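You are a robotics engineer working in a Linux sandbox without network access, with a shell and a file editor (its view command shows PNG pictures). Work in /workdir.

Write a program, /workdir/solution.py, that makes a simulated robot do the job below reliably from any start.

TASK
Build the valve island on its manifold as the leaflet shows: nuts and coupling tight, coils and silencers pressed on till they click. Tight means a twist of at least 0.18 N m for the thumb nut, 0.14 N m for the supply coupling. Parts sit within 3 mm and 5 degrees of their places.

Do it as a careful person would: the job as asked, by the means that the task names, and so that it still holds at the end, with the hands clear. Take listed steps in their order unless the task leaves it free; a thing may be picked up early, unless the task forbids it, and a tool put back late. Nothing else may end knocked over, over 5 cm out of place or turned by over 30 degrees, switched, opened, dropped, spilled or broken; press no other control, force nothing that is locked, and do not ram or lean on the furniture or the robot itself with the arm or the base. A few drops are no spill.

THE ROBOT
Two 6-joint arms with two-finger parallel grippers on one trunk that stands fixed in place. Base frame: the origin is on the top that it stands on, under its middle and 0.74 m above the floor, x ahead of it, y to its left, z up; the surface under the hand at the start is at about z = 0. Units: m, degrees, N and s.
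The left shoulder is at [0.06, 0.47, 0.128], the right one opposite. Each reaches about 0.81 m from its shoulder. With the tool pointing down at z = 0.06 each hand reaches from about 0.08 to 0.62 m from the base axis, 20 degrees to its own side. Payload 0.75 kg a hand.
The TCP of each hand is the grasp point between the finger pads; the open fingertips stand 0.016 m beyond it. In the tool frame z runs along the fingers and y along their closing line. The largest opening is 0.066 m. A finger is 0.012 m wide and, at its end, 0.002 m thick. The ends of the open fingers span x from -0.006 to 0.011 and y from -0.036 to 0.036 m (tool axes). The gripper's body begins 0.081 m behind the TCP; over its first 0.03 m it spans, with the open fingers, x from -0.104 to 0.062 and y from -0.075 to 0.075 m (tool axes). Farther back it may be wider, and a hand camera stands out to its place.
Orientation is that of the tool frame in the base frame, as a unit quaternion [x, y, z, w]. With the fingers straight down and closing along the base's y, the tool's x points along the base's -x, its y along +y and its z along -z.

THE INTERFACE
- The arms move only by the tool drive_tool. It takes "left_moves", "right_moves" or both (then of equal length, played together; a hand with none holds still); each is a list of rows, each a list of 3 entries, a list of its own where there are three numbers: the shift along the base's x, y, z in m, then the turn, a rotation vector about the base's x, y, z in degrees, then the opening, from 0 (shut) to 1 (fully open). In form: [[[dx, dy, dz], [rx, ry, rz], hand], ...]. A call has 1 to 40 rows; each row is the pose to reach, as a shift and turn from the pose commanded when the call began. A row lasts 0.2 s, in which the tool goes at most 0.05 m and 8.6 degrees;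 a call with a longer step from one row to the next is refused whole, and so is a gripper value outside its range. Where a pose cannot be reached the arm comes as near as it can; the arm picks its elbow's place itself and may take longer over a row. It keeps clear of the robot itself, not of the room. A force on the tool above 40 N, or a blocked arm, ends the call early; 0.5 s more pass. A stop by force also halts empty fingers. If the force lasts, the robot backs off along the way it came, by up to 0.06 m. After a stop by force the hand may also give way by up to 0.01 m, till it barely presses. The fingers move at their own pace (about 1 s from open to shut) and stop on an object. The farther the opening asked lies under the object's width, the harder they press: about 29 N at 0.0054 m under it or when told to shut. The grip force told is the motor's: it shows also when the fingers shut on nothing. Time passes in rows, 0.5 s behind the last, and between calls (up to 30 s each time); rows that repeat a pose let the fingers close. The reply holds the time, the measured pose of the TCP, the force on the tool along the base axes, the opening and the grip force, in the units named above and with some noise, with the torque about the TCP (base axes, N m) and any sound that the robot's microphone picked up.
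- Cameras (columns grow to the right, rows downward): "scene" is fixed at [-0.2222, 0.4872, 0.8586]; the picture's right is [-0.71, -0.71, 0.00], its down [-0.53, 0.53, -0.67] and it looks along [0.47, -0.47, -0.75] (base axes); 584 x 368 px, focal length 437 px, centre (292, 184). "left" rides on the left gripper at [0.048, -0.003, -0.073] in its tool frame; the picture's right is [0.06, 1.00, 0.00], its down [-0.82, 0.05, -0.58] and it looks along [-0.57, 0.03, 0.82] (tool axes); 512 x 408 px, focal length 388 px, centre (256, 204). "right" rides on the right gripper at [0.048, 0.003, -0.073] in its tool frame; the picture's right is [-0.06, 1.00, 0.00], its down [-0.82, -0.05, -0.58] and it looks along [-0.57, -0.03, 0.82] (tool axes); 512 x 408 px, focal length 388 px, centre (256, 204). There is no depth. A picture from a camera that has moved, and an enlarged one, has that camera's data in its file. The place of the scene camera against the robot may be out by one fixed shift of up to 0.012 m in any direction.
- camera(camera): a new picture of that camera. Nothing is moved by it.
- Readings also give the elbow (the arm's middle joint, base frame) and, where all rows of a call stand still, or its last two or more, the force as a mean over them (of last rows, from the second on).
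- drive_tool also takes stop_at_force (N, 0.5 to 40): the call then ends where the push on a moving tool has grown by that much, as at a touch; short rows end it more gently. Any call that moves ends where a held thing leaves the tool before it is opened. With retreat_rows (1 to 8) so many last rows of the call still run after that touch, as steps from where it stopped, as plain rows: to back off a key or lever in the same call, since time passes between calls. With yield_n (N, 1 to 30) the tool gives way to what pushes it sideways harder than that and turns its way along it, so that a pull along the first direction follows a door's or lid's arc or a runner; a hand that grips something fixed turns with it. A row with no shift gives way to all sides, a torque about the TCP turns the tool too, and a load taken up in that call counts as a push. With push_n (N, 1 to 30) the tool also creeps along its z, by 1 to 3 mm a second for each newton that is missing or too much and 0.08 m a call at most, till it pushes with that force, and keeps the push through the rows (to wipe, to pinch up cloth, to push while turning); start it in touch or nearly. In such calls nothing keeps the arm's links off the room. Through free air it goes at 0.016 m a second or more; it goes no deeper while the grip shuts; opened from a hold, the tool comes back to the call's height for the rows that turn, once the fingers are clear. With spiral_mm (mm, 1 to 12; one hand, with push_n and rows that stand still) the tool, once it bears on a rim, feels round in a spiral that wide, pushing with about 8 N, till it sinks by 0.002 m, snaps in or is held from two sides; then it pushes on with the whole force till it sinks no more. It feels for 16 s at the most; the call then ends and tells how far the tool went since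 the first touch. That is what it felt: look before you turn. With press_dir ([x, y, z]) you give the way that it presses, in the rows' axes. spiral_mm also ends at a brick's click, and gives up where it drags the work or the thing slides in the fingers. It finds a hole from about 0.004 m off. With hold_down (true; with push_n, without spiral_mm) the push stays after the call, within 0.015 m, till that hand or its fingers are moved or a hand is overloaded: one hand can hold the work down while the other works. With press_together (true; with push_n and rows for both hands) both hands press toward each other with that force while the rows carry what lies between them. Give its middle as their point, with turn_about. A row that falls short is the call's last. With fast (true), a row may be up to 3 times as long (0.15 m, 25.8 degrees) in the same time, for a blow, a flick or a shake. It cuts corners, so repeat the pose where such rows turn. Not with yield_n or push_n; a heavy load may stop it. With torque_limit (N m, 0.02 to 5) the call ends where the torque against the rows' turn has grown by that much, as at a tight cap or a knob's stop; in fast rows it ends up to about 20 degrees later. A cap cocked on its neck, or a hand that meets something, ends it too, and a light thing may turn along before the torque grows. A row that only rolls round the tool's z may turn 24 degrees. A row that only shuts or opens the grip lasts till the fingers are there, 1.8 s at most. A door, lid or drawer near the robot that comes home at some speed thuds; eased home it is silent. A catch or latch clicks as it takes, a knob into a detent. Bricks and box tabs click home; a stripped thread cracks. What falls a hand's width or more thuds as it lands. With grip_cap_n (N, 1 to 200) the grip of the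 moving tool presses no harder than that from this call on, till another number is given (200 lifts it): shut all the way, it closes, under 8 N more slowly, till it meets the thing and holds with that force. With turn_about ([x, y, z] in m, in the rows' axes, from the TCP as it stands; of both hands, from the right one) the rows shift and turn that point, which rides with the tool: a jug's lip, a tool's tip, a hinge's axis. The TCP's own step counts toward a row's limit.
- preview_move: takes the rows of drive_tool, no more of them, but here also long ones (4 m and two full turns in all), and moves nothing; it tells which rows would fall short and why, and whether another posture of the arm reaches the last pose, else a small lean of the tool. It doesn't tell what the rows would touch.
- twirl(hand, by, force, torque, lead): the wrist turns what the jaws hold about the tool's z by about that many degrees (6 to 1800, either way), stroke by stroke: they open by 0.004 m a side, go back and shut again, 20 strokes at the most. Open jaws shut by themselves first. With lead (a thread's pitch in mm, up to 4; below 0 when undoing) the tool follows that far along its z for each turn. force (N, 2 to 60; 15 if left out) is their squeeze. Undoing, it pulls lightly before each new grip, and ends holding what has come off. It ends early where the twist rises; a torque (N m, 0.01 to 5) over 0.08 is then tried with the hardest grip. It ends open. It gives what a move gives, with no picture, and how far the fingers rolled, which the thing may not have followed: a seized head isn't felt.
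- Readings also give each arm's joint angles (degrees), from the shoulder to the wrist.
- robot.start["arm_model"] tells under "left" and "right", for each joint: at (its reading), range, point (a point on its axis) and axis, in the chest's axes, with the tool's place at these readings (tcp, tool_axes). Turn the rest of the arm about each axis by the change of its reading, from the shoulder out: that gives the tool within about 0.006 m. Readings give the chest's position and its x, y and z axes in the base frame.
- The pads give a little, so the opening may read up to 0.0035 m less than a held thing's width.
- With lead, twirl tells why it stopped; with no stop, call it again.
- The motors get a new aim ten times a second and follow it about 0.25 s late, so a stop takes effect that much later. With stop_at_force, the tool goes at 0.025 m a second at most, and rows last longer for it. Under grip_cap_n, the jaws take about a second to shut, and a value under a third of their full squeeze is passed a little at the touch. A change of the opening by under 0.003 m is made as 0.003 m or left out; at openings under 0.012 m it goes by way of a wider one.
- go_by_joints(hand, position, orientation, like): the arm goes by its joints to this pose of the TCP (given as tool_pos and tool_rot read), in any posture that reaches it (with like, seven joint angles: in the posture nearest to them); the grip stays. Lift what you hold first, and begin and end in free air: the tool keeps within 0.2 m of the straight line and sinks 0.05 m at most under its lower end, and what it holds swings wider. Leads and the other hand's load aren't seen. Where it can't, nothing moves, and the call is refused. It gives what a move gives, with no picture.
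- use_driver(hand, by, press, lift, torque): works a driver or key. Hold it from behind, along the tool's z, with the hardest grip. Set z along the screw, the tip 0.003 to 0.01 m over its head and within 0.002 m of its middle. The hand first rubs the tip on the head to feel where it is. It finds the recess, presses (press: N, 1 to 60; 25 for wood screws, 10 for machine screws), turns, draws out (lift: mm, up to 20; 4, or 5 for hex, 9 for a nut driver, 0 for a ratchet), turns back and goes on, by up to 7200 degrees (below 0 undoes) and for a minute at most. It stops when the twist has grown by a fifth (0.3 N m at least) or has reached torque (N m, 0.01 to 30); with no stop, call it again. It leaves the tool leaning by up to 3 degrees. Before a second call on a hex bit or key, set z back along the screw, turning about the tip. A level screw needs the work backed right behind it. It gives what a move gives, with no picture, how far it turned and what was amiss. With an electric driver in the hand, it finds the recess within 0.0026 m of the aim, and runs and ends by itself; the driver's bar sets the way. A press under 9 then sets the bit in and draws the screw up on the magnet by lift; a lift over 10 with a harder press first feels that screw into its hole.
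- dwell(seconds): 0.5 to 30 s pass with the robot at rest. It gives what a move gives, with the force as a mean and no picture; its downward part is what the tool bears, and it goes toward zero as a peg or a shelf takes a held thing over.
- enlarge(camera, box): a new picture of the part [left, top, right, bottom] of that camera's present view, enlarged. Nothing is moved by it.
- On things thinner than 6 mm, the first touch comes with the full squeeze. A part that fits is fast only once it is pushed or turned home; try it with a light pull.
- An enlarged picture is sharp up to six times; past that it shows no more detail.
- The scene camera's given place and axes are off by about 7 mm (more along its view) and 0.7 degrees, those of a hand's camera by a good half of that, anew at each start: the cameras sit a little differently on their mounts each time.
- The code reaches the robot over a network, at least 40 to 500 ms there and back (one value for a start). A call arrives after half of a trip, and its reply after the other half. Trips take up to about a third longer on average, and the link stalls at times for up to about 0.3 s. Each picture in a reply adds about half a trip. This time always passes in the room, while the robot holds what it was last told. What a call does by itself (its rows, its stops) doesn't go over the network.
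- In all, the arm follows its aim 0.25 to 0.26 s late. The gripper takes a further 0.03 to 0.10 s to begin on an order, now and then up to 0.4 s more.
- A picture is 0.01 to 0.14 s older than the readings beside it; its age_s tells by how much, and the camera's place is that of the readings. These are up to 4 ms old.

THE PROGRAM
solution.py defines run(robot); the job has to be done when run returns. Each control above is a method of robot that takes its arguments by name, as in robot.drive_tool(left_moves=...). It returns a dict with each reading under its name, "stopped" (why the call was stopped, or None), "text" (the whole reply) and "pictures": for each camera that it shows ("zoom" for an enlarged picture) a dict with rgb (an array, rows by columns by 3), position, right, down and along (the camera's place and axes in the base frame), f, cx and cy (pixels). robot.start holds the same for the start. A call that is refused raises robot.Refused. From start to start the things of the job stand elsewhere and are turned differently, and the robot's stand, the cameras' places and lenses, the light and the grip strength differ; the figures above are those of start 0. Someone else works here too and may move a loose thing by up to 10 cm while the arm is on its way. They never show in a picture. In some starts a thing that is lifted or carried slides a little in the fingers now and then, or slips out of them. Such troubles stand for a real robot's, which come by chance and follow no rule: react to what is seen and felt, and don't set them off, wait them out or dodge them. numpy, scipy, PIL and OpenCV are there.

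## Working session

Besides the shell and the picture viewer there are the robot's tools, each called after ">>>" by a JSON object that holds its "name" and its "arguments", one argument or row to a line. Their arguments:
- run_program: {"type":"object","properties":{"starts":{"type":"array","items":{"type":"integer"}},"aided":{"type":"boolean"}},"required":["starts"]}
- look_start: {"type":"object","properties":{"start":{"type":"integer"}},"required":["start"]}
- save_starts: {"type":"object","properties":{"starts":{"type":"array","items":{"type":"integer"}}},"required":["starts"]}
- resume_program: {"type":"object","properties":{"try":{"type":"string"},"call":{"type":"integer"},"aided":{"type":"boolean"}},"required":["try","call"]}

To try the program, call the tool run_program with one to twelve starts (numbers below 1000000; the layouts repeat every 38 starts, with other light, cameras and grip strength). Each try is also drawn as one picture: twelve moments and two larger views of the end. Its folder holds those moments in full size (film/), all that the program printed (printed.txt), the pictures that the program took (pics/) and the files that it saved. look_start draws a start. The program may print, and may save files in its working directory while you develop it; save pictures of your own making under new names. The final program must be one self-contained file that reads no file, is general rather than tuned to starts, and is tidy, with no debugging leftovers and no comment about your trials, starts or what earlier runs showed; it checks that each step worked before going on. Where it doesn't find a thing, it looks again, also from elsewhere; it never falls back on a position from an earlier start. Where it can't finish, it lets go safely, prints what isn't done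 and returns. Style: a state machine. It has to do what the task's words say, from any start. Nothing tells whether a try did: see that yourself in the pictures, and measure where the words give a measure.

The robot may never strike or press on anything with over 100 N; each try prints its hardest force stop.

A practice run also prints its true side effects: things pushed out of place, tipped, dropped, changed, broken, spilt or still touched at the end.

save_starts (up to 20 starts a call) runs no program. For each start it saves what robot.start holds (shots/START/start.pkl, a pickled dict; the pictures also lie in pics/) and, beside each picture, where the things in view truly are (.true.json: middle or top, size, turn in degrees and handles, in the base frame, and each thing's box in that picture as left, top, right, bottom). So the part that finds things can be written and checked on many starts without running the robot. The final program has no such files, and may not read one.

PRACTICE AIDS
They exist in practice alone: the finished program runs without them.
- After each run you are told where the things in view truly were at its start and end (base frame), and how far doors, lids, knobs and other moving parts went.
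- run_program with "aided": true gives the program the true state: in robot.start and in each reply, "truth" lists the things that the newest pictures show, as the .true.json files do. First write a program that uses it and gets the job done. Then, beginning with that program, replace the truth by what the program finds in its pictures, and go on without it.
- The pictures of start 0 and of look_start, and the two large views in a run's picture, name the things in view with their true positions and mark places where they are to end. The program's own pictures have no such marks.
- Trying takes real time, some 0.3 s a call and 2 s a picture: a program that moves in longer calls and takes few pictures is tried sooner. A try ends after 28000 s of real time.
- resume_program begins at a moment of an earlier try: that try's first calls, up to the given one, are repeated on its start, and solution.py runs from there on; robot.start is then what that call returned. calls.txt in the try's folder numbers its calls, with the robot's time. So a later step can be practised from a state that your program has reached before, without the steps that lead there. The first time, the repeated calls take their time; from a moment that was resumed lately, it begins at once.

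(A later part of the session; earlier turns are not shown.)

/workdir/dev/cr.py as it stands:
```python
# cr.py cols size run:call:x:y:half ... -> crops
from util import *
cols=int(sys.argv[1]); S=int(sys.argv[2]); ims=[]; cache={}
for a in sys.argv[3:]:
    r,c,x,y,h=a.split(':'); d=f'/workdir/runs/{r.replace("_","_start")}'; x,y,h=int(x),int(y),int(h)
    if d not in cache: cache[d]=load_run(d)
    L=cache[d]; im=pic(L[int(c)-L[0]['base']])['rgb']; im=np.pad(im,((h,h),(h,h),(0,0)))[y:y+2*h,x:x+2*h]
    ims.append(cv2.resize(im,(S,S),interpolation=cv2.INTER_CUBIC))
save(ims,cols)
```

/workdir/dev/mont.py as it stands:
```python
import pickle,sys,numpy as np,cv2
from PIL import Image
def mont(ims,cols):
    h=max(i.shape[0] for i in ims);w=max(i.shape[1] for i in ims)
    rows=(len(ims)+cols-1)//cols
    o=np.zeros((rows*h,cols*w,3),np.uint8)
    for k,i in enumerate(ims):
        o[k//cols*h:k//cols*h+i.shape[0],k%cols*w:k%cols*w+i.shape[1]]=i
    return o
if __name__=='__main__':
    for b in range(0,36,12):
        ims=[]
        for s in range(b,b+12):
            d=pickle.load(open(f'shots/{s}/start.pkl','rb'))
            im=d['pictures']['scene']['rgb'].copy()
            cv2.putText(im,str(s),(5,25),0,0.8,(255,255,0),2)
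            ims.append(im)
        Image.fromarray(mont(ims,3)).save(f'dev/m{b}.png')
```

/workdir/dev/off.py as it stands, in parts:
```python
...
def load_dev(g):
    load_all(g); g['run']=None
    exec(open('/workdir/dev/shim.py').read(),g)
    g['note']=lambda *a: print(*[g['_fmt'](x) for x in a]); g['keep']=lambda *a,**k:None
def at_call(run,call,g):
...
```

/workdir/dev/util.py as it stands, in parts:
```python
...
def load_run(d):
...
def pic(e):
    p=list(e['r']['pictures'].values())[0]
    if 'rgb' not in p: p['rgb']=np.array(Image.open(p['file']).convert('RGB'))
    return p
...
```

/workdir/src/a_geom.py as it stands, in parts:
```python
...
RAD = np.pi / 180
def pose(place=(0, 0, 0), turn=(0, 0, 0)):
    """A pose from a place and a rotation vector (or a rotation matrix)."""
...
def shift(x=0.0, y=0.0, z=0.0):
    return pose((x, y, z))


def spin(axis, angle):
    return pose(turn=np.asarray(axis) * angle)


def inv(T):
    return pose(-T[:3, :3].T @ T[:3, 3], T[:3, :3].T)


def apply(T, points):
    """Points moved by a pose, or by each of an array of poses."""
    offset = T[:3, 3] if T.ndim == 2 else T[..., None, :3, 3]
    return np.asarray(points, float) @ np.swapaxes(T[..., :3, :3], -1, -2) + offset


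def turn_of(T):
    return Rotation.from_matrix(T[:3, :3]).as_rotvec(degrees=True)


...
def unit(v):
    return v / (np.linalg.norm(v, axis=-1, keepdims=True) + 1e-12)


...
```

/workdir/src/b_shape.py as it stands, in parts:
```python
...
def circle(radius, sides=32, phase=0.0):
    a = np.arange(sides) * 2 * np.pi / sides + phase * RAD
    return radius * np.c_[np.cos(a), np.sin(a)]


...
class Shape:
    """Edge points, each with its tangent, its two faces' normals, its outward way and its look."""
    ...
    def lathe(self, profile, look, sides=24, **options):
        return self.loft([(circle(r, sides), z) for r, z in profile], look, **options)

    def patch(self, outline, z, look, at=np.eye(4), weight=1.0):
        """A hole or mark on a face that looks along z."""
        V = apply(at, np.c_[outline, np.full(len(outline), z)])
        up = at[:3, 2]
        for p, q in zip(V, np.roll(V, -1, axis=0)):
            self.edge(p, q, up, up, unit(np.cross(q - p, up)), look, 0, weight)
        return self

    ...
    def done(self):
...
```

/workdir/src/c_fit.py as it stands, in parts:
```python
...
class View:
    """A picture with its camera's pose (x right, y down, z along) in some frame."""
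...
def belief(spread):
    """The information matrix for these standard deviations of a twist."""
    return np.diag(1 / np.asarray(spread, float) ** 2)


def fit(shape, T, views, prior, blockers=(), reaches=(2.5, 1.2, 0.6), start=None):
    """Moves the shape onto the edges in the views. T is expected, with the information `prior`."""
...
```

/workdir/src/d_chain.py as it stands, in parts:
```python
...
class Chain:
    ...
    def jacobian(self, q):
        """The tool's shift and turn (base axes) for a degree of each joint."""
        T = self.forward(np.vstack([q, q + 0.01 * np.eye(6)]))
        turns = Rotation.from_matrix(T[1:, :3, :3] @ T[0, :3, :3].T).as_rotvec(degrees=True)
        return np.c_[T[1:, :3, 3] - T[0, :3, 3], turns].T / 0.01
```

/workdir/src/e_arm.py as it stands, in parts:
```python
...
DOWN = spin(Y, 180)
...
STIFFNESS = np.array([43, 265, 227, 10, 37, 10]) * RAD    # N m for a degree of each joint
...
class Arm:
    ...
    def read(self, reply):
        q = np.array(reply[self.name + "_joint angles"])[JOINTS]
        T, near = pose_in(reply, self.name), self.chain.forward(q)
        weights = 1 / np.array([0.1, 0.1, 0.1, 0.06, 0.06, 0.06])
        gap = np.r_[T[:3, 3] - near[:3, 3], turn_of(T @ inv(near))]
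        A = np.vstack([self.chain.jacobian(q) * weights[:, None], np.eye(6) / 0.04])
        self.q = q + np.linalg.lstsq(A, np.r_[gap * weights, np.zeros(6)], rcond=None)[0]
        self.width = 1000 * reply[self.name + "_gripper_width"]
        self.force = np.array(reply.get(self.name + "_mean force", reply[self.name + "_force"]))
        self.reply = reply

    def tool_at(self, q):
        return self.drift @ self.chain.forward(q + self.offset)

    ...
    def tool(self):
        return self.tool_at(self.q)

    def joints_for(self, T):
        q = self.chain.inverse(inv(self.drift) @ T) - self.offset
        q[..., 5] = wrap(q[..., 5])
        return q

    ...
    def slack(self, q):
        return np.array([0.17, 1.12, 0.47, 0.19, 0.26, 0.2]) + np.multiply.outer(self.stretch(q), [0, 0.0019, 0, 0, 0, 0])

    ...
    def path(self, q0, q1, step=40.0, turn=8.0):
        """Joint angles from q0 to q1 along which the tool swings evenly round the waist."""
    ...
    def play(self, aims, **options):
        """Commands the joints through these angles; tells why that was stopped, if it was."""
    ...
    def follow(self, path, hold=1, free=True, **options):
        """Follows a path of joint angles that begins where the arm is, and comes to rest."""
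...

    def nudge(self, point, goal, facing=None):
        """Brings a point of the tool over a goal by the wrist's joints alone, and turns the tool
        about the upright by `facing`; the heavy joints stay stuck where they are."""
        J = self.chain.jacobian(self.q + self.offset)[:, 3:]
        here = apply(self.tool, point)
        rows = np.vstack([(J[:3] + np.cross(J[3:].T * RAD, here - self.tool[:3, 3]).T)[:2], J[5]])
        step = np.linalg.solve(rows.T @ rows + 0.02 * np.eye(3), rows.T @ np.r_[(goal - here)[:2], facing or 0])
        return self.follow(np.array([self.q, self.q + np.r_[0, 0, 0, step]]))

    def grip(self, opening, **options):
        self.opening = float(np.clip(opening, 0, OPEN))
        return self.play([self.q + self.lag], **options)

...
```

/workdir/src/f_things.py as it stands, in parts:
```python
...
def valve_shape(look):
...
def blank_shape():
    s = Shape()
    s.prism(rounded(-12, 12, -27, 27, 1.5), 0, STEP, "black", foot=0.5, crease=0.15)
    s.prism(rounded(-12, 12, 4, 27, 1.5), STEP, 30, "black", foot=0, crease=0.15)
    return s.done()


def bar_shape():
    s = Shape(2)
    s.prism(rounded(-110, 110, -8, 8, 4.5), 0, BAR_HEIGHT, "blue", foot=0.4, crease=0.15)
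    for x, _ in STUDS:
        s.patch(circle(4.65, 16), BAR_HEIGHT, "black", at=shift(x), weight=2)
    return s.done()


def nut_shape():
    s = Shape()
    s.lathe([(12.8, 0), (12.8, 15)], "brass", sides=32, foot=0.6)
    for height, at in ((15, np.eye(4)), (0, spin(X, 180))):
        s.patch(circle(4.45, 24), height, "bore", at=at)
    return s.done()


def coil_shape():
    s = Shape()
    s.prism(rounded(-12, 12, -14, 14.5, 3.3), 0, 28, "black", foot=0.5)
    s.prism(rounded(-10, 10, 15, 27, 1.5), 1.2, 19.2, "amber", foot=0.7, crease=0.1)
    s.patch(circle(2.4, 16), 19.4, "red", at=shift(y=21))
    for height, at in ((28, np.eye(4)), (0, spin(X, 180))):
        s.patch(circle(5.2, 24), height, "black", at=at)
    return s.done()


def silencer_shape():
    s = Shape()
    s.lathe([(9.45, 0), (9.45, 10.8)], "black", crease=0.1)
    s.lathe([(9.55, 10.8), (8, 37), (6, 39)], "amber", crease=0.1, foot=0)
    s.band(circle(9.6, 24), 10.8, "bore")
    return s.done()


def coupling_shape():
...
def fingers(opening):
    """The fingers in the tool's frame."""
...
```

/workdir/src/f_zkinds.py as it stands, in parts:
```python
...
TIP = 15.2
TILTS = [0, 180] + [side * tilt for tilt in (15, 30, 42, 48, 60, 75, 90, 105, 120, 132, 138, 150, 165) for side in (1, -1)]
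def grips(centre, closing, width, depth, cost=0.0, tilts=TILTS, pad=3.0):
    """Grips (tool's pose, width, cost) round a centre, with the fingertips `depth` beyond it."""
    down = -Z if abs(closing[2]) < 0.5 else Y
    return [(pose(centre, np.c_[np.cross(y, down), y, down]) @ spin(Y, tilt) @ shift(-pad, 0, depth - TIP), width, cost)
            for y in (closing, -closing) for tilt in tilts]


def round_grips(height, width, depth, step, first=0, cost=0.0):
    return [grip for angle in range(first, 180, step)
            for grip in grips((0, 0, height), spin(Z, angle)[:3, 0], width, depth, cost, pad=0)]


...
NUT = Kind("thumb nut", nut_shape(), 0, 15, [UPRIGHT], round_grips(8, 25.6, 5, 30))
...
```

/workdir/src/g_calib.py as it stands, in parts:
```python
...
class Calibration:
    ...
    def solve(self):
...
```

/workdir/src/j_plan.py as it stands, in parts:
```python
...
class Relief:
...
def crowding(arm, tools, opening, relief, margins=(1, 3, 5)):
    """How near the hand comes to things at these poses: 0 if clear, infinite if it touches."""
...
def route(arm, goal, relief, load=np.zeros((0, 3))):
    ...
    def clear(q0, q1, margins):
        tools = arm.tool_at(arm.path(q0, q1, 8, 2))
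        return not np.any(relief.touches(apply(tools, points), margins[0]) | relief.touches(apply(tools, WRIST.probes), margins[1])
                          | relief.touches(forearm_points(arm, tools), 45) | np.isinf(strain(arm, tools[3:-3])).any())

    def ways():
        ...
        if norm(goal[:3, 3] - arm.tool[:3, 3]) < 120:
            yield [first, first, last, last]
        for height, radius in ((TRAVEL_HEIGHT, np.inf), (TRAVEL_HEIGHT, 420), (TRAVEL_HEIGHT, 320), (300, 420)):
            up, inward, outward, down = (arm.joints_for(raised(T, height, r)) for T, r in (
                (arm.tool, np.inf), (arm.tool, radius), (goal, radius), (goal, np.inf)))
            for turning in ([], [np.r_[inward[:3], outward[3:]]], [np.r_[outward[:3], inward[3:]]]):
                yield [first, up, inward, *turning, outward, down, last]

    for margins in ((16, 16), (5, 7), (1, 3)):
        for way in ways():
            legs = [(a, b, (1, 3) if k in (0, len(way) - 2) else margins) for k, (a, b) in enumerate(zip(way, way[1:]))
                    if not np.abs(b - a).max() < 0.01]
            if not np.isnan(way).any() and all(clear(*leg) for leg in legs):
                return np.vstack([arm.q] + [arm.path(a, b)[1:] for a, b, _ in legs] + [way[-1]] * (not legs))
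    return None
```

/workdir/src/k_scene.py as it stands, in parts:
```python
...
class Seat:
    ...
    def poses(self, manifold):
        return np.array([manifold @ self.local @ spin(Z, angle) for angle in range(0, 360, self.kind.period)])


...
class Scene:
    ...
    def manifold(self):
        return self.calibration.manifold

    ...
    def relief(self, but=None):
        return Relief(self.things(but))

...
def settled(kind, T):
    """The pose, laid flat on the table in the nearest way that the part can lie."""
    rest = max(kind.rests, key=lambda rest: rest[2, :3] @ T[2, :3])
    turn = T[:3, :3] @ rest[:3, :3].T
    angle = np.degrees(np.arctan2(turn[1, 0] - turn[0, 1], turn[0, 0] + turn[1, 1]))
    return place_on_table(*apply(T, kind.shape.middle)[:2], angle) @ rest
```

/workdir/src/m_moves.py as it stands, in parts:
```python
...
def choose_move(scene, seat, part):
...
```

View /workdir/dev/a.png

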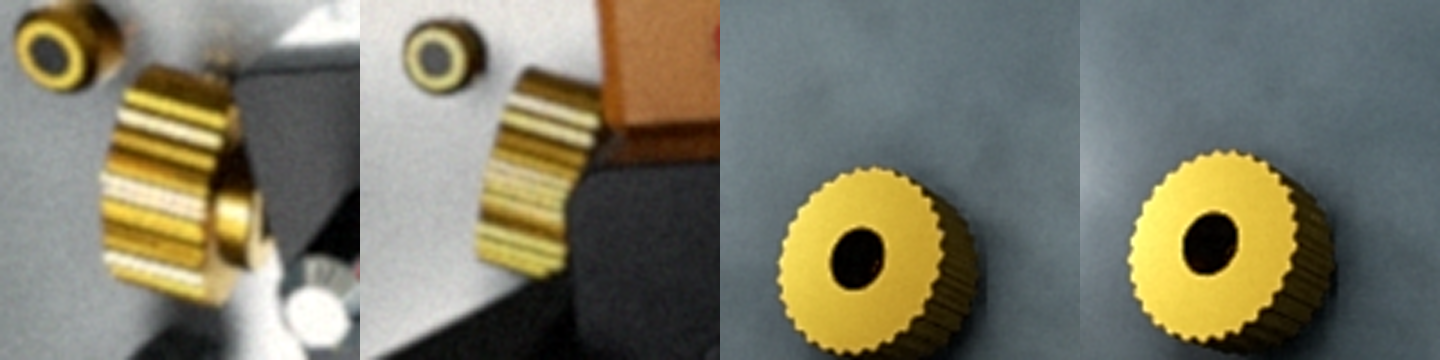

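```bash
cd /workdir; python3 - <<'E'
import re
s=open('src/f_things.py').read()
old=s[s.index('def nut_shape'):s.index('def coil_shape')]
new='''def nut_shape():
    s = Shape()
    s.lathe([(6.5, 0), (6.5, 4)], "brass", foot=0.6)
    s.lathe([(12.5, 4), (12.5, 15)], "brass", sides=30, foot=0.6)
    for height, at in ((15, np.eye(4)), (0, spin(X, 180))):
        s.patch(circle(4.3, 24), height, "bore", at=at)
    return s.done()


'''
open('src/f_things.py','w').write(s.replace(old,new))
E
cat > dev/t23.py <<'E'
from off import *
load_dev(globals())
for r,cs in (('020_0',(178,202,185,187,210)),('020_6',(158,178,193,164,166,200,202))):
    L=load_run(f'/workdir/runs/{r.replace("_","_start")}'); b=L[0]['base']
    for c in cs:
        e=L[c-b]; x=dict(e['extra']); h=x.get('held') or x['check']; v=View(pic(e),h['camera'])
        B=[(fingers(25),h['camera']@inv(h['mount']),0.8)] if 'held' in x else []
        T0=h['T'].copy()
        if 'held' in x: T0[:3,:3]=h['before'][:3,:3]
        else: T0=settled(NUT,T0)
        f=fit(NUT.shape,T0,[v],belief([10,10,10,.7,.7,1]),B,(3,1.5,.7,.5))
        m=lambda T:apply(T,(0,0,7.5)); w=unit(m(T0)-h['camera'][:3,3])
        print(r,c,list(x)[0],'q %.2f'%f.quality,'moved along view %.1f'%((m(f.T)-m(h['T']))@w),'z',round(m(f.T)[2],1),np.round(turn_of(inv(T0)@f.T),1))
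E
cd dev; python3 t23.py
```

```text
020_0 178 check q 0.80 moved along view -5.1 z 14.3 [-0.2 -0.2  0. ]
020_0 202 check q 0.81 moved along view -5.8 z 14.4 [-0.2 -0.1 -0.1]
020_0 185 held q 0.68 moved along view -4.8 z 113.5 [ 0.2 -0.1  0.1]
020_0 187 held q 0.74 moved along view -4.1 z 103.3 [0.8 0.6 0. ]
020_0 210 held q 0.71 moved along view -5.4 z 36.0 [-0.  -0.  -0.3]
020_6 158 check q 0.81 moved along view -3.6 z 12.6 [ 0.3 -0.1  0. ]
020_6 178 check q 0.77 moved along view -2.7 z 12.0 [ 0.4  0.1 -0.1]
020_6 193 check q 0.76 moved along view -2.6 z 8.9 [-0.2 -0.2  0. ]
020_6 164 held q 0.68 moved along view -5.0 z 118.8 [-0.1 -0.1 -0. ]
020_6 166 held q 0.66 moved along view -2.8 z 103.1 [ 1.   0.7 -0.1]
020_6 200 held q 0.57 moved along view -4.7 z 117.1 [-0.  -0.3  0.1]
020_6 202 held q 0.56 moved along view -4.6 z 100.5 [0.7 0.7 0.1]
```

```bash
cd /workdir; sed -n '/156 MOVE thumb nut 1/,/MOVE coil on station 1/p' runs/020_start6/notes.txt | grep -E "sunk|twirl|TRUE|nudged" | cut -c1-150; python3 - <<'E'
import sys; sys.path.insert(0,'dev')
from util import *
L=load_run('runs/020_start6'); b=L[0]['base']
for i,e in enumerate(L):
    if e['name']=='twirl':
        r=e['r']; print(i+b,round(e['dt']),{k:v for k,v in r.items() if k not in('text','truth','pictures') and not k.startswith(('left_','right_','chest'))},[(t['centre'],t['yaw'],t['tilt']) for t in r['truth'] if t['name']=='thumb nut'])
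E
```

```text
158    TRUE thumb nut [389.00 305.00 8.00] -7.00 0
158    TRUE thumb nut [398.00 136.00 8.00] 0.00 0
168 sunk 6.00 [1.16 -1.44 4.11 -0.25 -0.26 0.24] [-0.70 2.70 1.90] None None
169 sunk 1.00 [2.25 -2.48 0.74 -0.30 -0.39 0.46] [1.10 -2.80 10.10] None None
170 twirl [1.21 -0.22 -5.16 -0.57 -1.90 51.01] the grip shut on nothing clock: 452.7 | left_tool_pos: [0.2231, 0.1218, 0.0887] | left_tool_rot: [0.363
171 twirl [3.84 1.09 -6.21 -0.61 -3.27 97.15] it turns too hard, or the strokes slip, at about 0.25 N m clock: 509.4 | left_tool_pos: [0.225, 0.1205, 
172 twirl [-1.12 -1.35 -7.32 -0.50 0.90 -2.05] it turns too hard, or the strokes slip, at about 0.24 N m clock: 544.8 | left_tool_pos: [0.2242, 0.122,
178    TRUE thumb nut [398.00 136.00 8.00] 0.00 0
187 sunk -5 [0.29 -1.25 -5.39 -0.16 -0.07 -0.09] [-0.50 4.70 -2.60] None None
193    TRUE thumb nut [113.00 -35.00 8.00] 116.00 0
203 nudged [1.48 -1.54 12.70 -0.42 0.48 -0.16]
204 nudged [-0.31 0.04 12.92 0.03 0.93 -0.45]
205 sunk 6.00 [0.75 -0.32 5.77 0.04 0.83 -0.34] [0.00 0.80 -1.70] None None
206 sunk 1.00 [0.73 -0.32 4.08 0.02 0.92 -0.29] [-0.20 -0.80 3.20] None None
207 twirl [-3.46 4.51 5.07 -7.10 8.78 -156.83] None clock: 709.0 | left_tool_pos: [0.3265, 0.5208, 0.3386] | left_tool_rot: [0.953, -0.047, 0.292, -0.
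208 twirl [-2.72 3.62 5.05 -6.69 8.69 -159.56] None clock: 775.0 | left_tool_pos: [0.3264, 0.5208, 0.3387] | left_tool_rot: [0.953, -0.047, 0.292, -0.
209 twirl [6.94 -3.78 6.91 -1.31 0.51 -23.85] the grip shut on nothing clock: 845.8 | left_tool_pos: [0.3264, 0.5208, 0.3387] | left_tool_rot: [0.953,
213    TRUE thumb nut [227.00 -68.00 83.00] -114.00 0
170 24 {'stopped': 'the grip shut on nothing', 'clock': 452.7, 'heard': 'thud, thud, thud, thud', 'fingers rolled': 130.0, 'strokes': 2} [([3.743, -0.104, -0.727], 175.0, 90), ([0.398, 0.136, 0.008], 0.0, 0)]
171 34 {'stopped': 'it turns too hard, or the strokes slip, at about 0.25 N m', 'clock': 509.4, 'fingers rolled': 270.0, 'strokes': 6} [([3.743, -0.104, -0.727], 175.0, 90), ([0.398, 0.136, 0.008], 0.0, 0)]
172 23 {'stopped': 'it turns too hard, or the strokes slip, at about 0.24 N m', 'clock': 544.8, 'fingers rolled': 252.0, 'strokes': 4} [([3.743, -0.104, -0.727], 175.0, 90), ([0.398, 0.136, 0.008], 0.0, 0)]
207 52 {'stopped': None, 'clock': 709.0, 'fingers rolled': 1060.0, 'strokes': 7} [([0.227, -0.068, 0.087], -96.0, 0)]
208 50 {'stopped': None, 'clock': 775.0, 'fingers rolled': 721.0, 'strokes': 6} [([0.227, -0.068, 0.085], -97.0, 0)]
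209 48 {'stopped': 'the grip shut on nothing', 'clock': 845.8, 'fingers rolled': 435.0, 'strokes': 4} [([0.227, -0.068, 0.083], -114.0, 0)]
```

```bash
cd /workdir; python3 - <<'E'
import sys; sys.path.insert(0,'dev')
from util import *
L=load_run('runs/020_start0'); b=L[0]['base']
for i in range(242,258):
    r=L[i-b]['r']; print(i,L[i-b]['name'],r.get('right_gripper_width'),[(t['name'][:6],t['centre'],t['yaw'],t['tilt']) for t in r['truth'] if (t['name']=='solenoid coil' and t['centre'][1]>-0.1) or (t['name']=='silver air valve' and t['centre'][1]>-0.05)])
E
```

```text
242 drive_tool 0.0381 [('silver', [0.295, -0.013, 0.074], -90.0, 0), ('soleno', [0.404, -0.064, 0.014], -114.0, 0)]
243 drive_tool 0.0381 [('silver', [0.295, -0.013, 0.074], -90.0, 0), ('soleno', [0.404, -0.064, 0.014], -114.0, 0)]
244 drive_tool 0.023 [('silver', [0.295, -0.013, 0.074], -90.0, 0), ('soleno', [0.404, -0.064, 0.014], -114.0, 0)]
245 drive_tool 0.023 [('silver', [0.295, -0.013, 0.074], -90.0, 0), ('soleno', [0.404, -0.064, 0.014], -114.0, 0)]
246 drive_tool 0.023 [('silver', [0.295, -0.013, 0.074], -90.0, 0), ('soleno', [0.404, -0.064, 0.014], -114.0, 0), ('soleno', [0.311, -0.016, 0.141], -90.0, 0)]
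247 camera None [('silver', [0.295, -0.013, 0.074], -90.0, 0), ('soleno', [0.404, -0.064, 0.014], -114.0, 0), ('soleno', [0.311, -0.016, 0.141], -90.0, 0)]
248 drive_tool 0.023 [('silver', [0.295, -0.013, 0.074], -90.0, 0), ('soleno', [0.404, -0.064, 0.014], -114.0, 0), ('soleno', [0.314, -0.011, 0.121], -90.0, 16)]
249 camera None [('silver', [0.295, -0.013, 0.074], -90.0, 0), ('soleno', [0.404, -0.064, 0.014], -114.0, 0), ('soleno', [0.314, -0.011, 0.121], -90.0, 16)]
250 drive_tool 0.023 [('silver', [0.295, -0.013, 0.074], -90.0, 1), ('soleno', [0.404, -0.064, 0.014], -114.0, 0), ('soleno', [0.314, -0.012, 0.122], -91.0, 16)]
251 drive_tool 0.023 [('silver', [0.295, -0.013, 0.074], -90.0, 0), ('soleno', [0.404, -0.064, 0.014], -114.0, 0), ('soleno', [0.313, -0.016, 0.121], -91.0, 16)]
252 drive_tool 0.023 [('silver', [0.295, -0.013, 0.074], -90.0, 0), ('soleno', [0.404, -0.064, 0.014], -114.0, 0), ('soleno', [0.314, -0.012, 0.121], -91.0, 16)]
253 drive_tool 0.023 [('silver', [0.295, -0.013, 0.074], -90.0, 0), ('soleno', [0.404, -0.064, 0.014], -114.0, 0), ('soleno', [0.313, -0.015, 0.121], -91.0, 15)]
254 drive_tool 0.023 [('silver', [0.295, -0.013, 0.074], -90.0, 0), ('soleno', [0.404, -0.064, 0.014], -114.0, 0), ('soleno', [0.313, -0.015, 0.122], -91.0, 16)]
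255 drive_tool 0.023 [('silver', [0.295, -0.012, 0.074], -90.0, 2), ('soleno', [0.404, -0.064, 0.014], -114.0, 0), ('soleno', [0.313, -0.012, 0.122], -91.0, 16)]
256 drive_tool 0.023 [('silver', [0.295, -0.008, 0.076], -90.0, 10), ('soleno', [0.404, -0.064, 0.014], -114.0, 0), ('soleno', [0.317, -0.005, 0.121], -89.0, 5)]
257 drive_tool 0.0231 [('silver', [0.295, -0.008, 0.076], -90.0, 11), ('soleno', [0.404, -0.064, 0.014], -114.0, 0), ('soleno', [0.323, -0.001, 0.115], -88.0, 22)]
```

```bash
cd /workdir; python3 - <<'E'
import sys; sys.path.insert(0,'dev')
from util import *
for n in (0,6):
    L=load_run(f'runs/020_start{n}'); b=L[0]['base']
    for k in('drive_tool','camera','twirl'): print(k,sum(e['name']==k for e in L),round(sum(e['dt'] for e in L if e['name']==k)))
    print([e['r']['clock'] for e in L if 'clock' in e['r']][-1], sum(len(v) for e in L for k,v in e['kw'].items() if 'moves' in k))
print(L[0]['r']['arm_model']['left']['range'],L[0]['r']['arm_model']['left']['axis'],L[0]['r']['arm_model']['right']['axis'])
# nudges
for n in (0,6):
    L=load_run(f'runs/020_start{n}')
    last={}
    for i,e in enumerate(L):
        for h in('left','right'):
            if h+'_moves' in e['kw'] and len(e['kw'][h+'_moves'])==4 and h in last and np.abs(e['kw'][h+'_moves'][-1][1]).max()<1.5 and abs(e['kw'][h+'_moves'][-1][0][2])<0.001:
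                d=np.array(e['kw'][h+'_moves'][-1][0])*1000; a=(np.array(e['r'][h+'_tool_pos'])-last[h][0])*1000
                print(n,i,h,np.round(d[:2],1),np.round(a[:2],1),np.round(np.array(e['r'][h+'_joint angles'])-last[h][1],1)[[0,1,3,4,5,6]])
            if h+'_tool_pos' in e['r']: last[h]=(np.array(e['r'][h+'_tool_pos']),np.array(e['r'][h+'_joint angles']))
E
```

```text
drive_tool 242 546
camera 68 40
twirl 4 37
816.8 2768
drive_tool 233 570
camera 68 48
twirl 6 232
1134.5 2770
[[-175.0, 175.0], [-104.0, 70.0], [0.0, 0.0], [2.0, 178.0], [-175.0, 175.0], [-105.0, 126.0], [-175.0, 175.0]] [[0.0, 0.0, -1.0], [0.4992, 0.8665, 0.0], [0.0, 0.0, 0.0], [0.4992, 0.8665, 0.0], [-0.8573, 0.4939, -0.1449], [0.4992, 0.8665, -0.0002], [0.006, -0.0032, 1.0]] [[0.0, 0.0, 1.0], [-0.8198, 0.5727, 0.0], [0.0, 0.0, 0.0], [-0.8198, 0.5727, 0.0], [0.5191, 0.743, 0.4225], [-0.8198, 0.5727, 0.0001], [-0.0051, -0.0072, -1.0]]
0 73 right [ 1.9 -0.7] [ 2.1 -1.5] [-0.1  0.   0.3 -0.6 -0.2  0.3]
0 94 left [-0.8  0.1] [-0.8  1. ] [-0.1  0.   0.   0.2  0.3 -0.1]
0 95 left [-0.4 -1. ] [-0.1 -1.1] [ 0.  -0.1  0.   0.1 -0.2 -0.4]
0 113 left [-0.1  0.8] [-0.8  1.2] [0.  0.  0.  0.  0.4 0. ]
0 114 left [ 0.4 -0.8] [ 1.  -1.3] [ 0.  -0.1  0.  -0.1 -0.5  0.5]
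0 169 left [-1.1 -1. ] [-1.6 -1.3] [ 0.   0.   0.   0.5 -0.2 -0.3]
0 189 left [-1.1  0.9] [-1.8  1.3] [0.  0.  0.  0.3 0.6 0. ]
0 190 left [ 0.7 -0.4] [ 0.3 -0.3] [ 0.  -0.1  0.   0.  -0.2  0. ]
0 228 right [-0.5 -1.4] [ 0.1 -0.6] [ 0.   0.   0.   0.   0.2 -0.1]
0 229 right [-0.5 -0.8] [-0.1 -0.1] [0. 0. 0. 0. 0. 0.]
0 230 right [-0.4 -0.7] [-1.1 -1.7] [ 0.   0.   0.   0.   0.6 -0.1]
0 231 right [0.7 1. ] [0.2 0.4] [ 0.   0.   0.1 -0.1 -0.2  0. ]
0 243 right [-2.5 -0.1] [-3.9 -0.2] [ 0.2 -0.2  0.6  0.2  0.  -0.4]
0 250 right [-0.1 -2. ] [-0.3 -1. ] [ 0.  -0.1  0.  -0.1  0.3  0.4]
0 251 right [-0.1 -2. ] [-0.4 -3.9] [ 0.   0.   0.   0.   1.1 -0.6]
0 252 right [0.2 1.9] [0.6 3.5] [ 0.   0.   0.   0.  -1.1  0.6]
0 253 right [-0.3 -1.7] [-0.6 -3. ] [ 0.   0.   0.   0.1  0.9 -0.7]
0 254 right [0.3 1.3] [0.2 0.7] [ 0.   0.   0.  -0.1 -0.3  0.9]
0 277 right [-0.4  0.7] [-0.6  0.6] [0.  0.  0.  0.3 0.  0. ]
6 21 right [0.4 1.5] [0.2 1.5] [ 0.5  0.   0.1 -0.3  0.   0.5]
6 69 left [1.2 0.9] [1.2 1.4] [-0.1  0.  -0.1 -0.4  0.2  0.5]
6 70 left [-0.4 -1. ] [-0.8 -2.2] [ 0.   0.   0.   0.5 -0.4 -0.6]
6 71 left [0.4 1.2] [1.3 1.2] [ 0.   0.   0.  -0.5  0.2  0.6]
6 72 left [-0.8 -0. ] [-1.4  0.5] [0.  0.  0.  0.3 0.3 0. ]
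6 109 left [-1.3  0.1] [-1.4  0.3] [ 0.   0.   0.   0.3  0.2 -0.1]
6 128 right [1.4 0.5] [2.  1.1] [-0.1  0.   0.  -0.1 -0.5  0. ]
6 149 left [ 1.6 -1.1] [ 1.8 -1. ] [ 0.   0.   0.  -0.5 -0.4  0.4]
6 203 right [0.7 1.6] [1.  2.5] [ 0.  -0.1 -0.1 -0.1 -0.8  0.1]
6 204 right [-0.  -1.9] [ 0.2 -2. ] [ 0.   0.   0.  -0.2  0.7  0.3]
6 226 left [-1.6  0.3] [-2.7  0.8] [ 0.1  0.   0.   0.4  0.5 -0.7]
6 227 left [ 0.9 -0.5] [ 0.6 -1.6] [ 0.   0.   0.  -0.1 -0.5  0.2]
6 228 left [0.3 1.1] [0.2 1.9] [0.  0.  0.  0.  0.5 0.1]
6 267 left [1.2 0.3] [0.8 0. ] [ 0.   0.  -0.1 -0.2  0.  -0.3]
6 268 left [ 0.6 -0.5] [0.9 0. ] [ 0.   0.   0.  -0.2  0.   0.4]
6 293 right [ 0.7 -1.7] [ 0.4 -0.9] [ 0.   0.  -0.1 -0.4  0.3 -0.4]
6 294 right [ 1.  -0.4] [ 0.3 -0.8] [ 0.   0.  -0.1 -0.2  0.2  0.2]
```

```bash
cd /workdir
python3 - <<'E'
s=open('/workdir/src/e_arm.py').read()
old=s[s.index('    def nudge('):s.index('    def grip(')]
new='''    def step(self, change, **options):
        """Moves single joints a little; the others stay stuck where they are."""
        return self.follow(np.array([self.q, self.q + change]), **options)

    def nudge(self, point, goal, facing):
        """Brings a point of the tool over a goal, and turns the tool about the upright by `facing`,
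        by the wrist's joints alone."""
        J = self.chain.jacobian(self.q + self.offset)[:, 3:]
        here = apply(self.tool, point)
        rows = np.vstack([(J[:3] + np.cross(J[3:].T * RAD, here - self.tool[:3, 3]).T)[:2], J[5]])
        change = np.linalg.solve(rows.T @ rows + 0.02 * np.eye(3), rows.T @ np.r_[(goal - here)[:2], facing])
        return self.step(np.r_[0, 0, 0, np.where(np.abs(change) > 0.1, 0.8 * change, 0)])

    def dip(self, depth, **options):
        """Lowers the tool a little by the shoulder alone."""
        return self.step(np.eye(6)[1] * -depth / self.chain.jacobian(self.q + self.offset)[2, 1], **options)

    def lead_for(self, force):
        """How far the joints' aims must lead them for the tool to press straight down with a force."""
        torques = -force * self.chain.jacobian(self.q + self.offset)[2] / RAD / 1000
        return torques / STIFFNESS + self.slack(self.q) * np.clip(torques / 0.5, -1, 1)

    def push(self, force, rows=4):
        """Presses straight down from where the tool is; a force below zero pulls."""
        lead = self.lead_for(force)
        return self.play(self.q + np.linspace(self.lag, lead, rows + 1)[np.r_[1:rows + 1, rows, rows]])

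    def roll(self, angle, pace=8.2, **options):
        """Rolls the wrist about the tool's z, leaving the other joints' aims as they are."""
        shares = np.linspace(0, 1, int(abs(angle) / pace) + 2)[1:]
        return self.play(self.q + self.lag + np.outer(shares, np.eye(6)[5] * self.chain.hand * angle), **options)

'''
s=s.replace(old,new)
s=s.replace('''        self.reply = reply
''','''        self.twist = np.array(reply[self.name + "_torque"]) @ T[:3, 2]
        self.reply = reply
''')
open('/workdir/src/e_arm.py','w').write(s)

s=open('/workdir/src/f_zkinds.py').read()
old=s[s.index('def round_grips'):]
new='''def round_grips(height, width, depth, step, first=0, cost=0.0, **options):
    return [grip for angle in range(first, 180, step)
            for grip in grips((0, 0, height), spin(Z, angle)[:3, 0], width, depth, cost, **options)]


def resting(shape, turn):
    """The shape, turned so, on the table with its middle over the origin."""
    T = turn @ pose(-shape.middle)
    return shift(z=-apply(T, shape.corners)[:, 2].min()) @ T


class Kind:
    """A kind of part. It looks the same again after a turn by `period` degrees; `fixing` tells how
    it is made fast; `rests` are the turns in which it can lie."""

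    def __init__(self, name, shape, period, fixing, seating_tilt, rests, ways_to_grip):
        self.name, self.shape, self.period, self.fixing, self.seating_tilt = name, shape, period, fixing, seating_tilt
        self.round = period < 90
        self.rests = [resting(shape, turn) for turn in rests]
        self.grips, self.widths, self.grip_costs = (np.array(column) for column in zip(*ways_to_grip))


UPRIGHT = np.eye(4)
SLANTS = TILTS[2:]
VALVE_GRIPS = grips((0, 4, 25), X, 24, 7) + grips((0, 0, 13), Y, 54, 6, cost=0.3)
BLANK_GRIPS = grips((0, 2, 17), X, 24, 5) + grips((0, 0, 13), Y, 54, 6, cost=0.3)
# The bar is held with its shorter end away from the camera, where the camera sees that end's hole.
BAR_GRIPS = [grip for x in (-19, 19) for grip in grips((x, 0, 6), Y, 16, 3.5, tilts=TILTS[:4]) if inv(grip[0])[0, 3] > 0]
# What is screwed on is held on the wrist's axis.
NUT_GRIPS = round_grips(10, 25.4, 5, 30, tilts=[0], pad=0) + round_grips(9.5, 25.4, 4.5, 30, tilts=TILTS[1:])
COUPLING_GRIPS = [grip for first, width, cost in ((30, 23.5, 0), (0, 27, 1)) for grip in
                  round_grips(11, width, 5, 60, first, cost, tilts=[0], pad=0) + round_grips(9, width, 5, 60, first, cost, tilts=SLANTS)]
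SILENCER_GRIPS = round_grips(26, 17.4, 6, 30, tilts=TILTS[:4]) + round_grips(20, 18, 4.5, 30, tilts=TILTS[4:])

SILVER = Kind("silver valve", valve_shape("white"), 360, "set", 30, [UPRIGHT], VALVE_GRIPS)
RED = Kind("red valve", valve_shape("red"), 360, "set", 30, [UPRIGHT], VALVE_GRIPS)
BLANK = Kind("blanking block", blank_shape(), 360, "set", 30, [UPRIGHT], BLANK_GRIPS)
BAR = Kind("clamp bar", bar_shape(), 180, "set", 15, [UPRIGHT], BAR_GRIPS)
NUT = Kind("thumb nut", nut_shape(), 12, "screw", 0, [UPRIGHT], NUT_GRIPS)
COIL = Kind("coil", coil_shape(), 360, "snap", 15, [UPRIGHT], grips((0, 0, 20), X, 24, 6))
SILENCER = Kind("silencer", silencer_shape(), 15, "snap", 0, [spin(Y, 93.4), UPRIGHT], SILENCER_GRIPS)
COUPLING = Kind("supply coupling", coupling_shape(), 60, "screw", 0, [spin(Y, 90) @ spin(Z, 30), spin(Y, 90), UPRIGHT], COUPLING_GRIPS)
SMALL_KINDS = [SILVER, RED, BLANK, NUT, COIL, SILENCER, COUPLING]
'''
open('/workdir/src/f_zkinds.py','w').write(s.replace(old,new))

s=open('/workdir/src/k_scene.py').read()
s=s.replace("for angle in range(0, 360, self.kind.period)])","for angle in range(0, 360, 15 if self.kind.round else self.kind.period)])")
open('/workdir/src/k_scene.py','w').write(s)

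s=open('/workdir/src/j_plan.py').read()
old=s[s.index("    for margins in ((16, 16), (5, 7), (1, 3)):"):]
new='''    for margins in ((16, 16), (5, 7), (1, 3)):
        for way in ways():
            legs = [(k, a, b) for k, (a, b) in enumerate(zip(way, way[1:])) if not np.abs(b - a).max() < 0.01]
            # The first leg leads straight up and away, and the last one straight down.
            if not np.isnan(way).any() and all(k == 0 or clear(a, b, (1, 3) if k == len(way) - 2 else margins) for k, a, b in legs):
                return np.vstack([arm.q] + [arm.path(a, b)[1:] for _, a, b in legs] + [way[-1]] * (not legs))
    return None
'''
open('/workdir/src/j_plan.py','w').write(s.replace(old,new))
E
cat > dev/t24.py <<'E'
from off import *
load_dev(globals())
sc,L=at_call('020_0',312,globals())
for k in (5,6,12):
  seat=sc.seats[k]
  for j,s in enumerate(sc.seats): s.filled=j<k
  rel=sc.relief()
  for arm in sc.arms:
    for tip in ((5,) if k<12 else (4,6,8,10)):
      for w in ((25.4+5,) if k<12 else (23.5+5,23.5+8)):
        T=sc.manifold@seat.local@shift(z=tip+TIP)@DOWN
        q=np.tile(arm.joints_for(T),(85,1)); q[:,5]=np.arange(-168,169,4)
        if np.isnan(q).any(): continue
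        c=crowding(arm,arm.tool_at(q),w,rel)
        print(seat.name,arm.name,tip,w,''.join('#' if np.isinf(x) else str(int(x/0.7)) for x in c))
for j,s in enumerate(sc.seats): s.filled=j<10
for seat in sc.seats[10:]:
    for p in sc.loose:
        if p.kind is seat.kind:
            t=time.time(); m=choose_move(sc,seat,p); print(seat.name,p.place,m.arm.name,m.grip,m.cost,m.relay,m.goal[:3,3],m.goal[2,2],time.time()-t)
E
cd dev; python3 t24.py
```

```text
thumb nut 1 left 5 30.4 1111111111111111111111111111111100000001111111111111111111111111111111111111110000011
thumb nut 1 right 5 30.4 1111111111111111111111111111111111000001111111111111111111111111111111111111110000000
thumb nut 2 right 5 30.4 1111111111111111111111111111110000000111111111111111111111111111111111111111000001111
supply coupling left 4 28.5 #2222222#######2111111111111111111111122#######222222######22111111111111111111111112
supply coupling left 4 31.5 ##############22111111111111111111111112####################1111111111111111111111112
supply coupling left 6 28.5 #2222222#######1100000001100000000000012#######222222######22000000001100000000000012
supply coupling left 6 31.5 ##############21100000111110000000000012###################21000000111110000000000012
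supply coupling left 8 28.5 #22222222####2210000000000000000000000122####222222222#####21000000000000000000000012
supply coupling left 8 31.5 ##222222######21000000011100000000000012#######222222######21000000011110000000000012
supply coupling left 10 28.5 221111112####2210000000000000000000000122####211111122####221000000000000000000000012
supply coupling left 10 31.5 ##222222######21000000000000000000000012#######212222######21000000000000000000000012
silencer 1 [ 431. -395.] right 218 7.204695937816595 True [120.  20.   0.] 1.0 3.3324625492095947
silencer 1 [ 235. -524.] right 218 7.1683448475045735 True [120.  20.   0.] 1.0 3.19405198097229
silencer 2 [ 431. -395.] right 218 7.158286320746706 True [120.  20.   0.] 1.0 2.9320998191833496
silencer 2 [ 235. -524.] right 218 7.121935230434684 True [120.  20.   0.] 1.0 2.9957735538482666
supply coupling [ 185. -179.] right 250 8.592614765293948 True [120.  20.   0.] 1.0 3.4893367290496826
```

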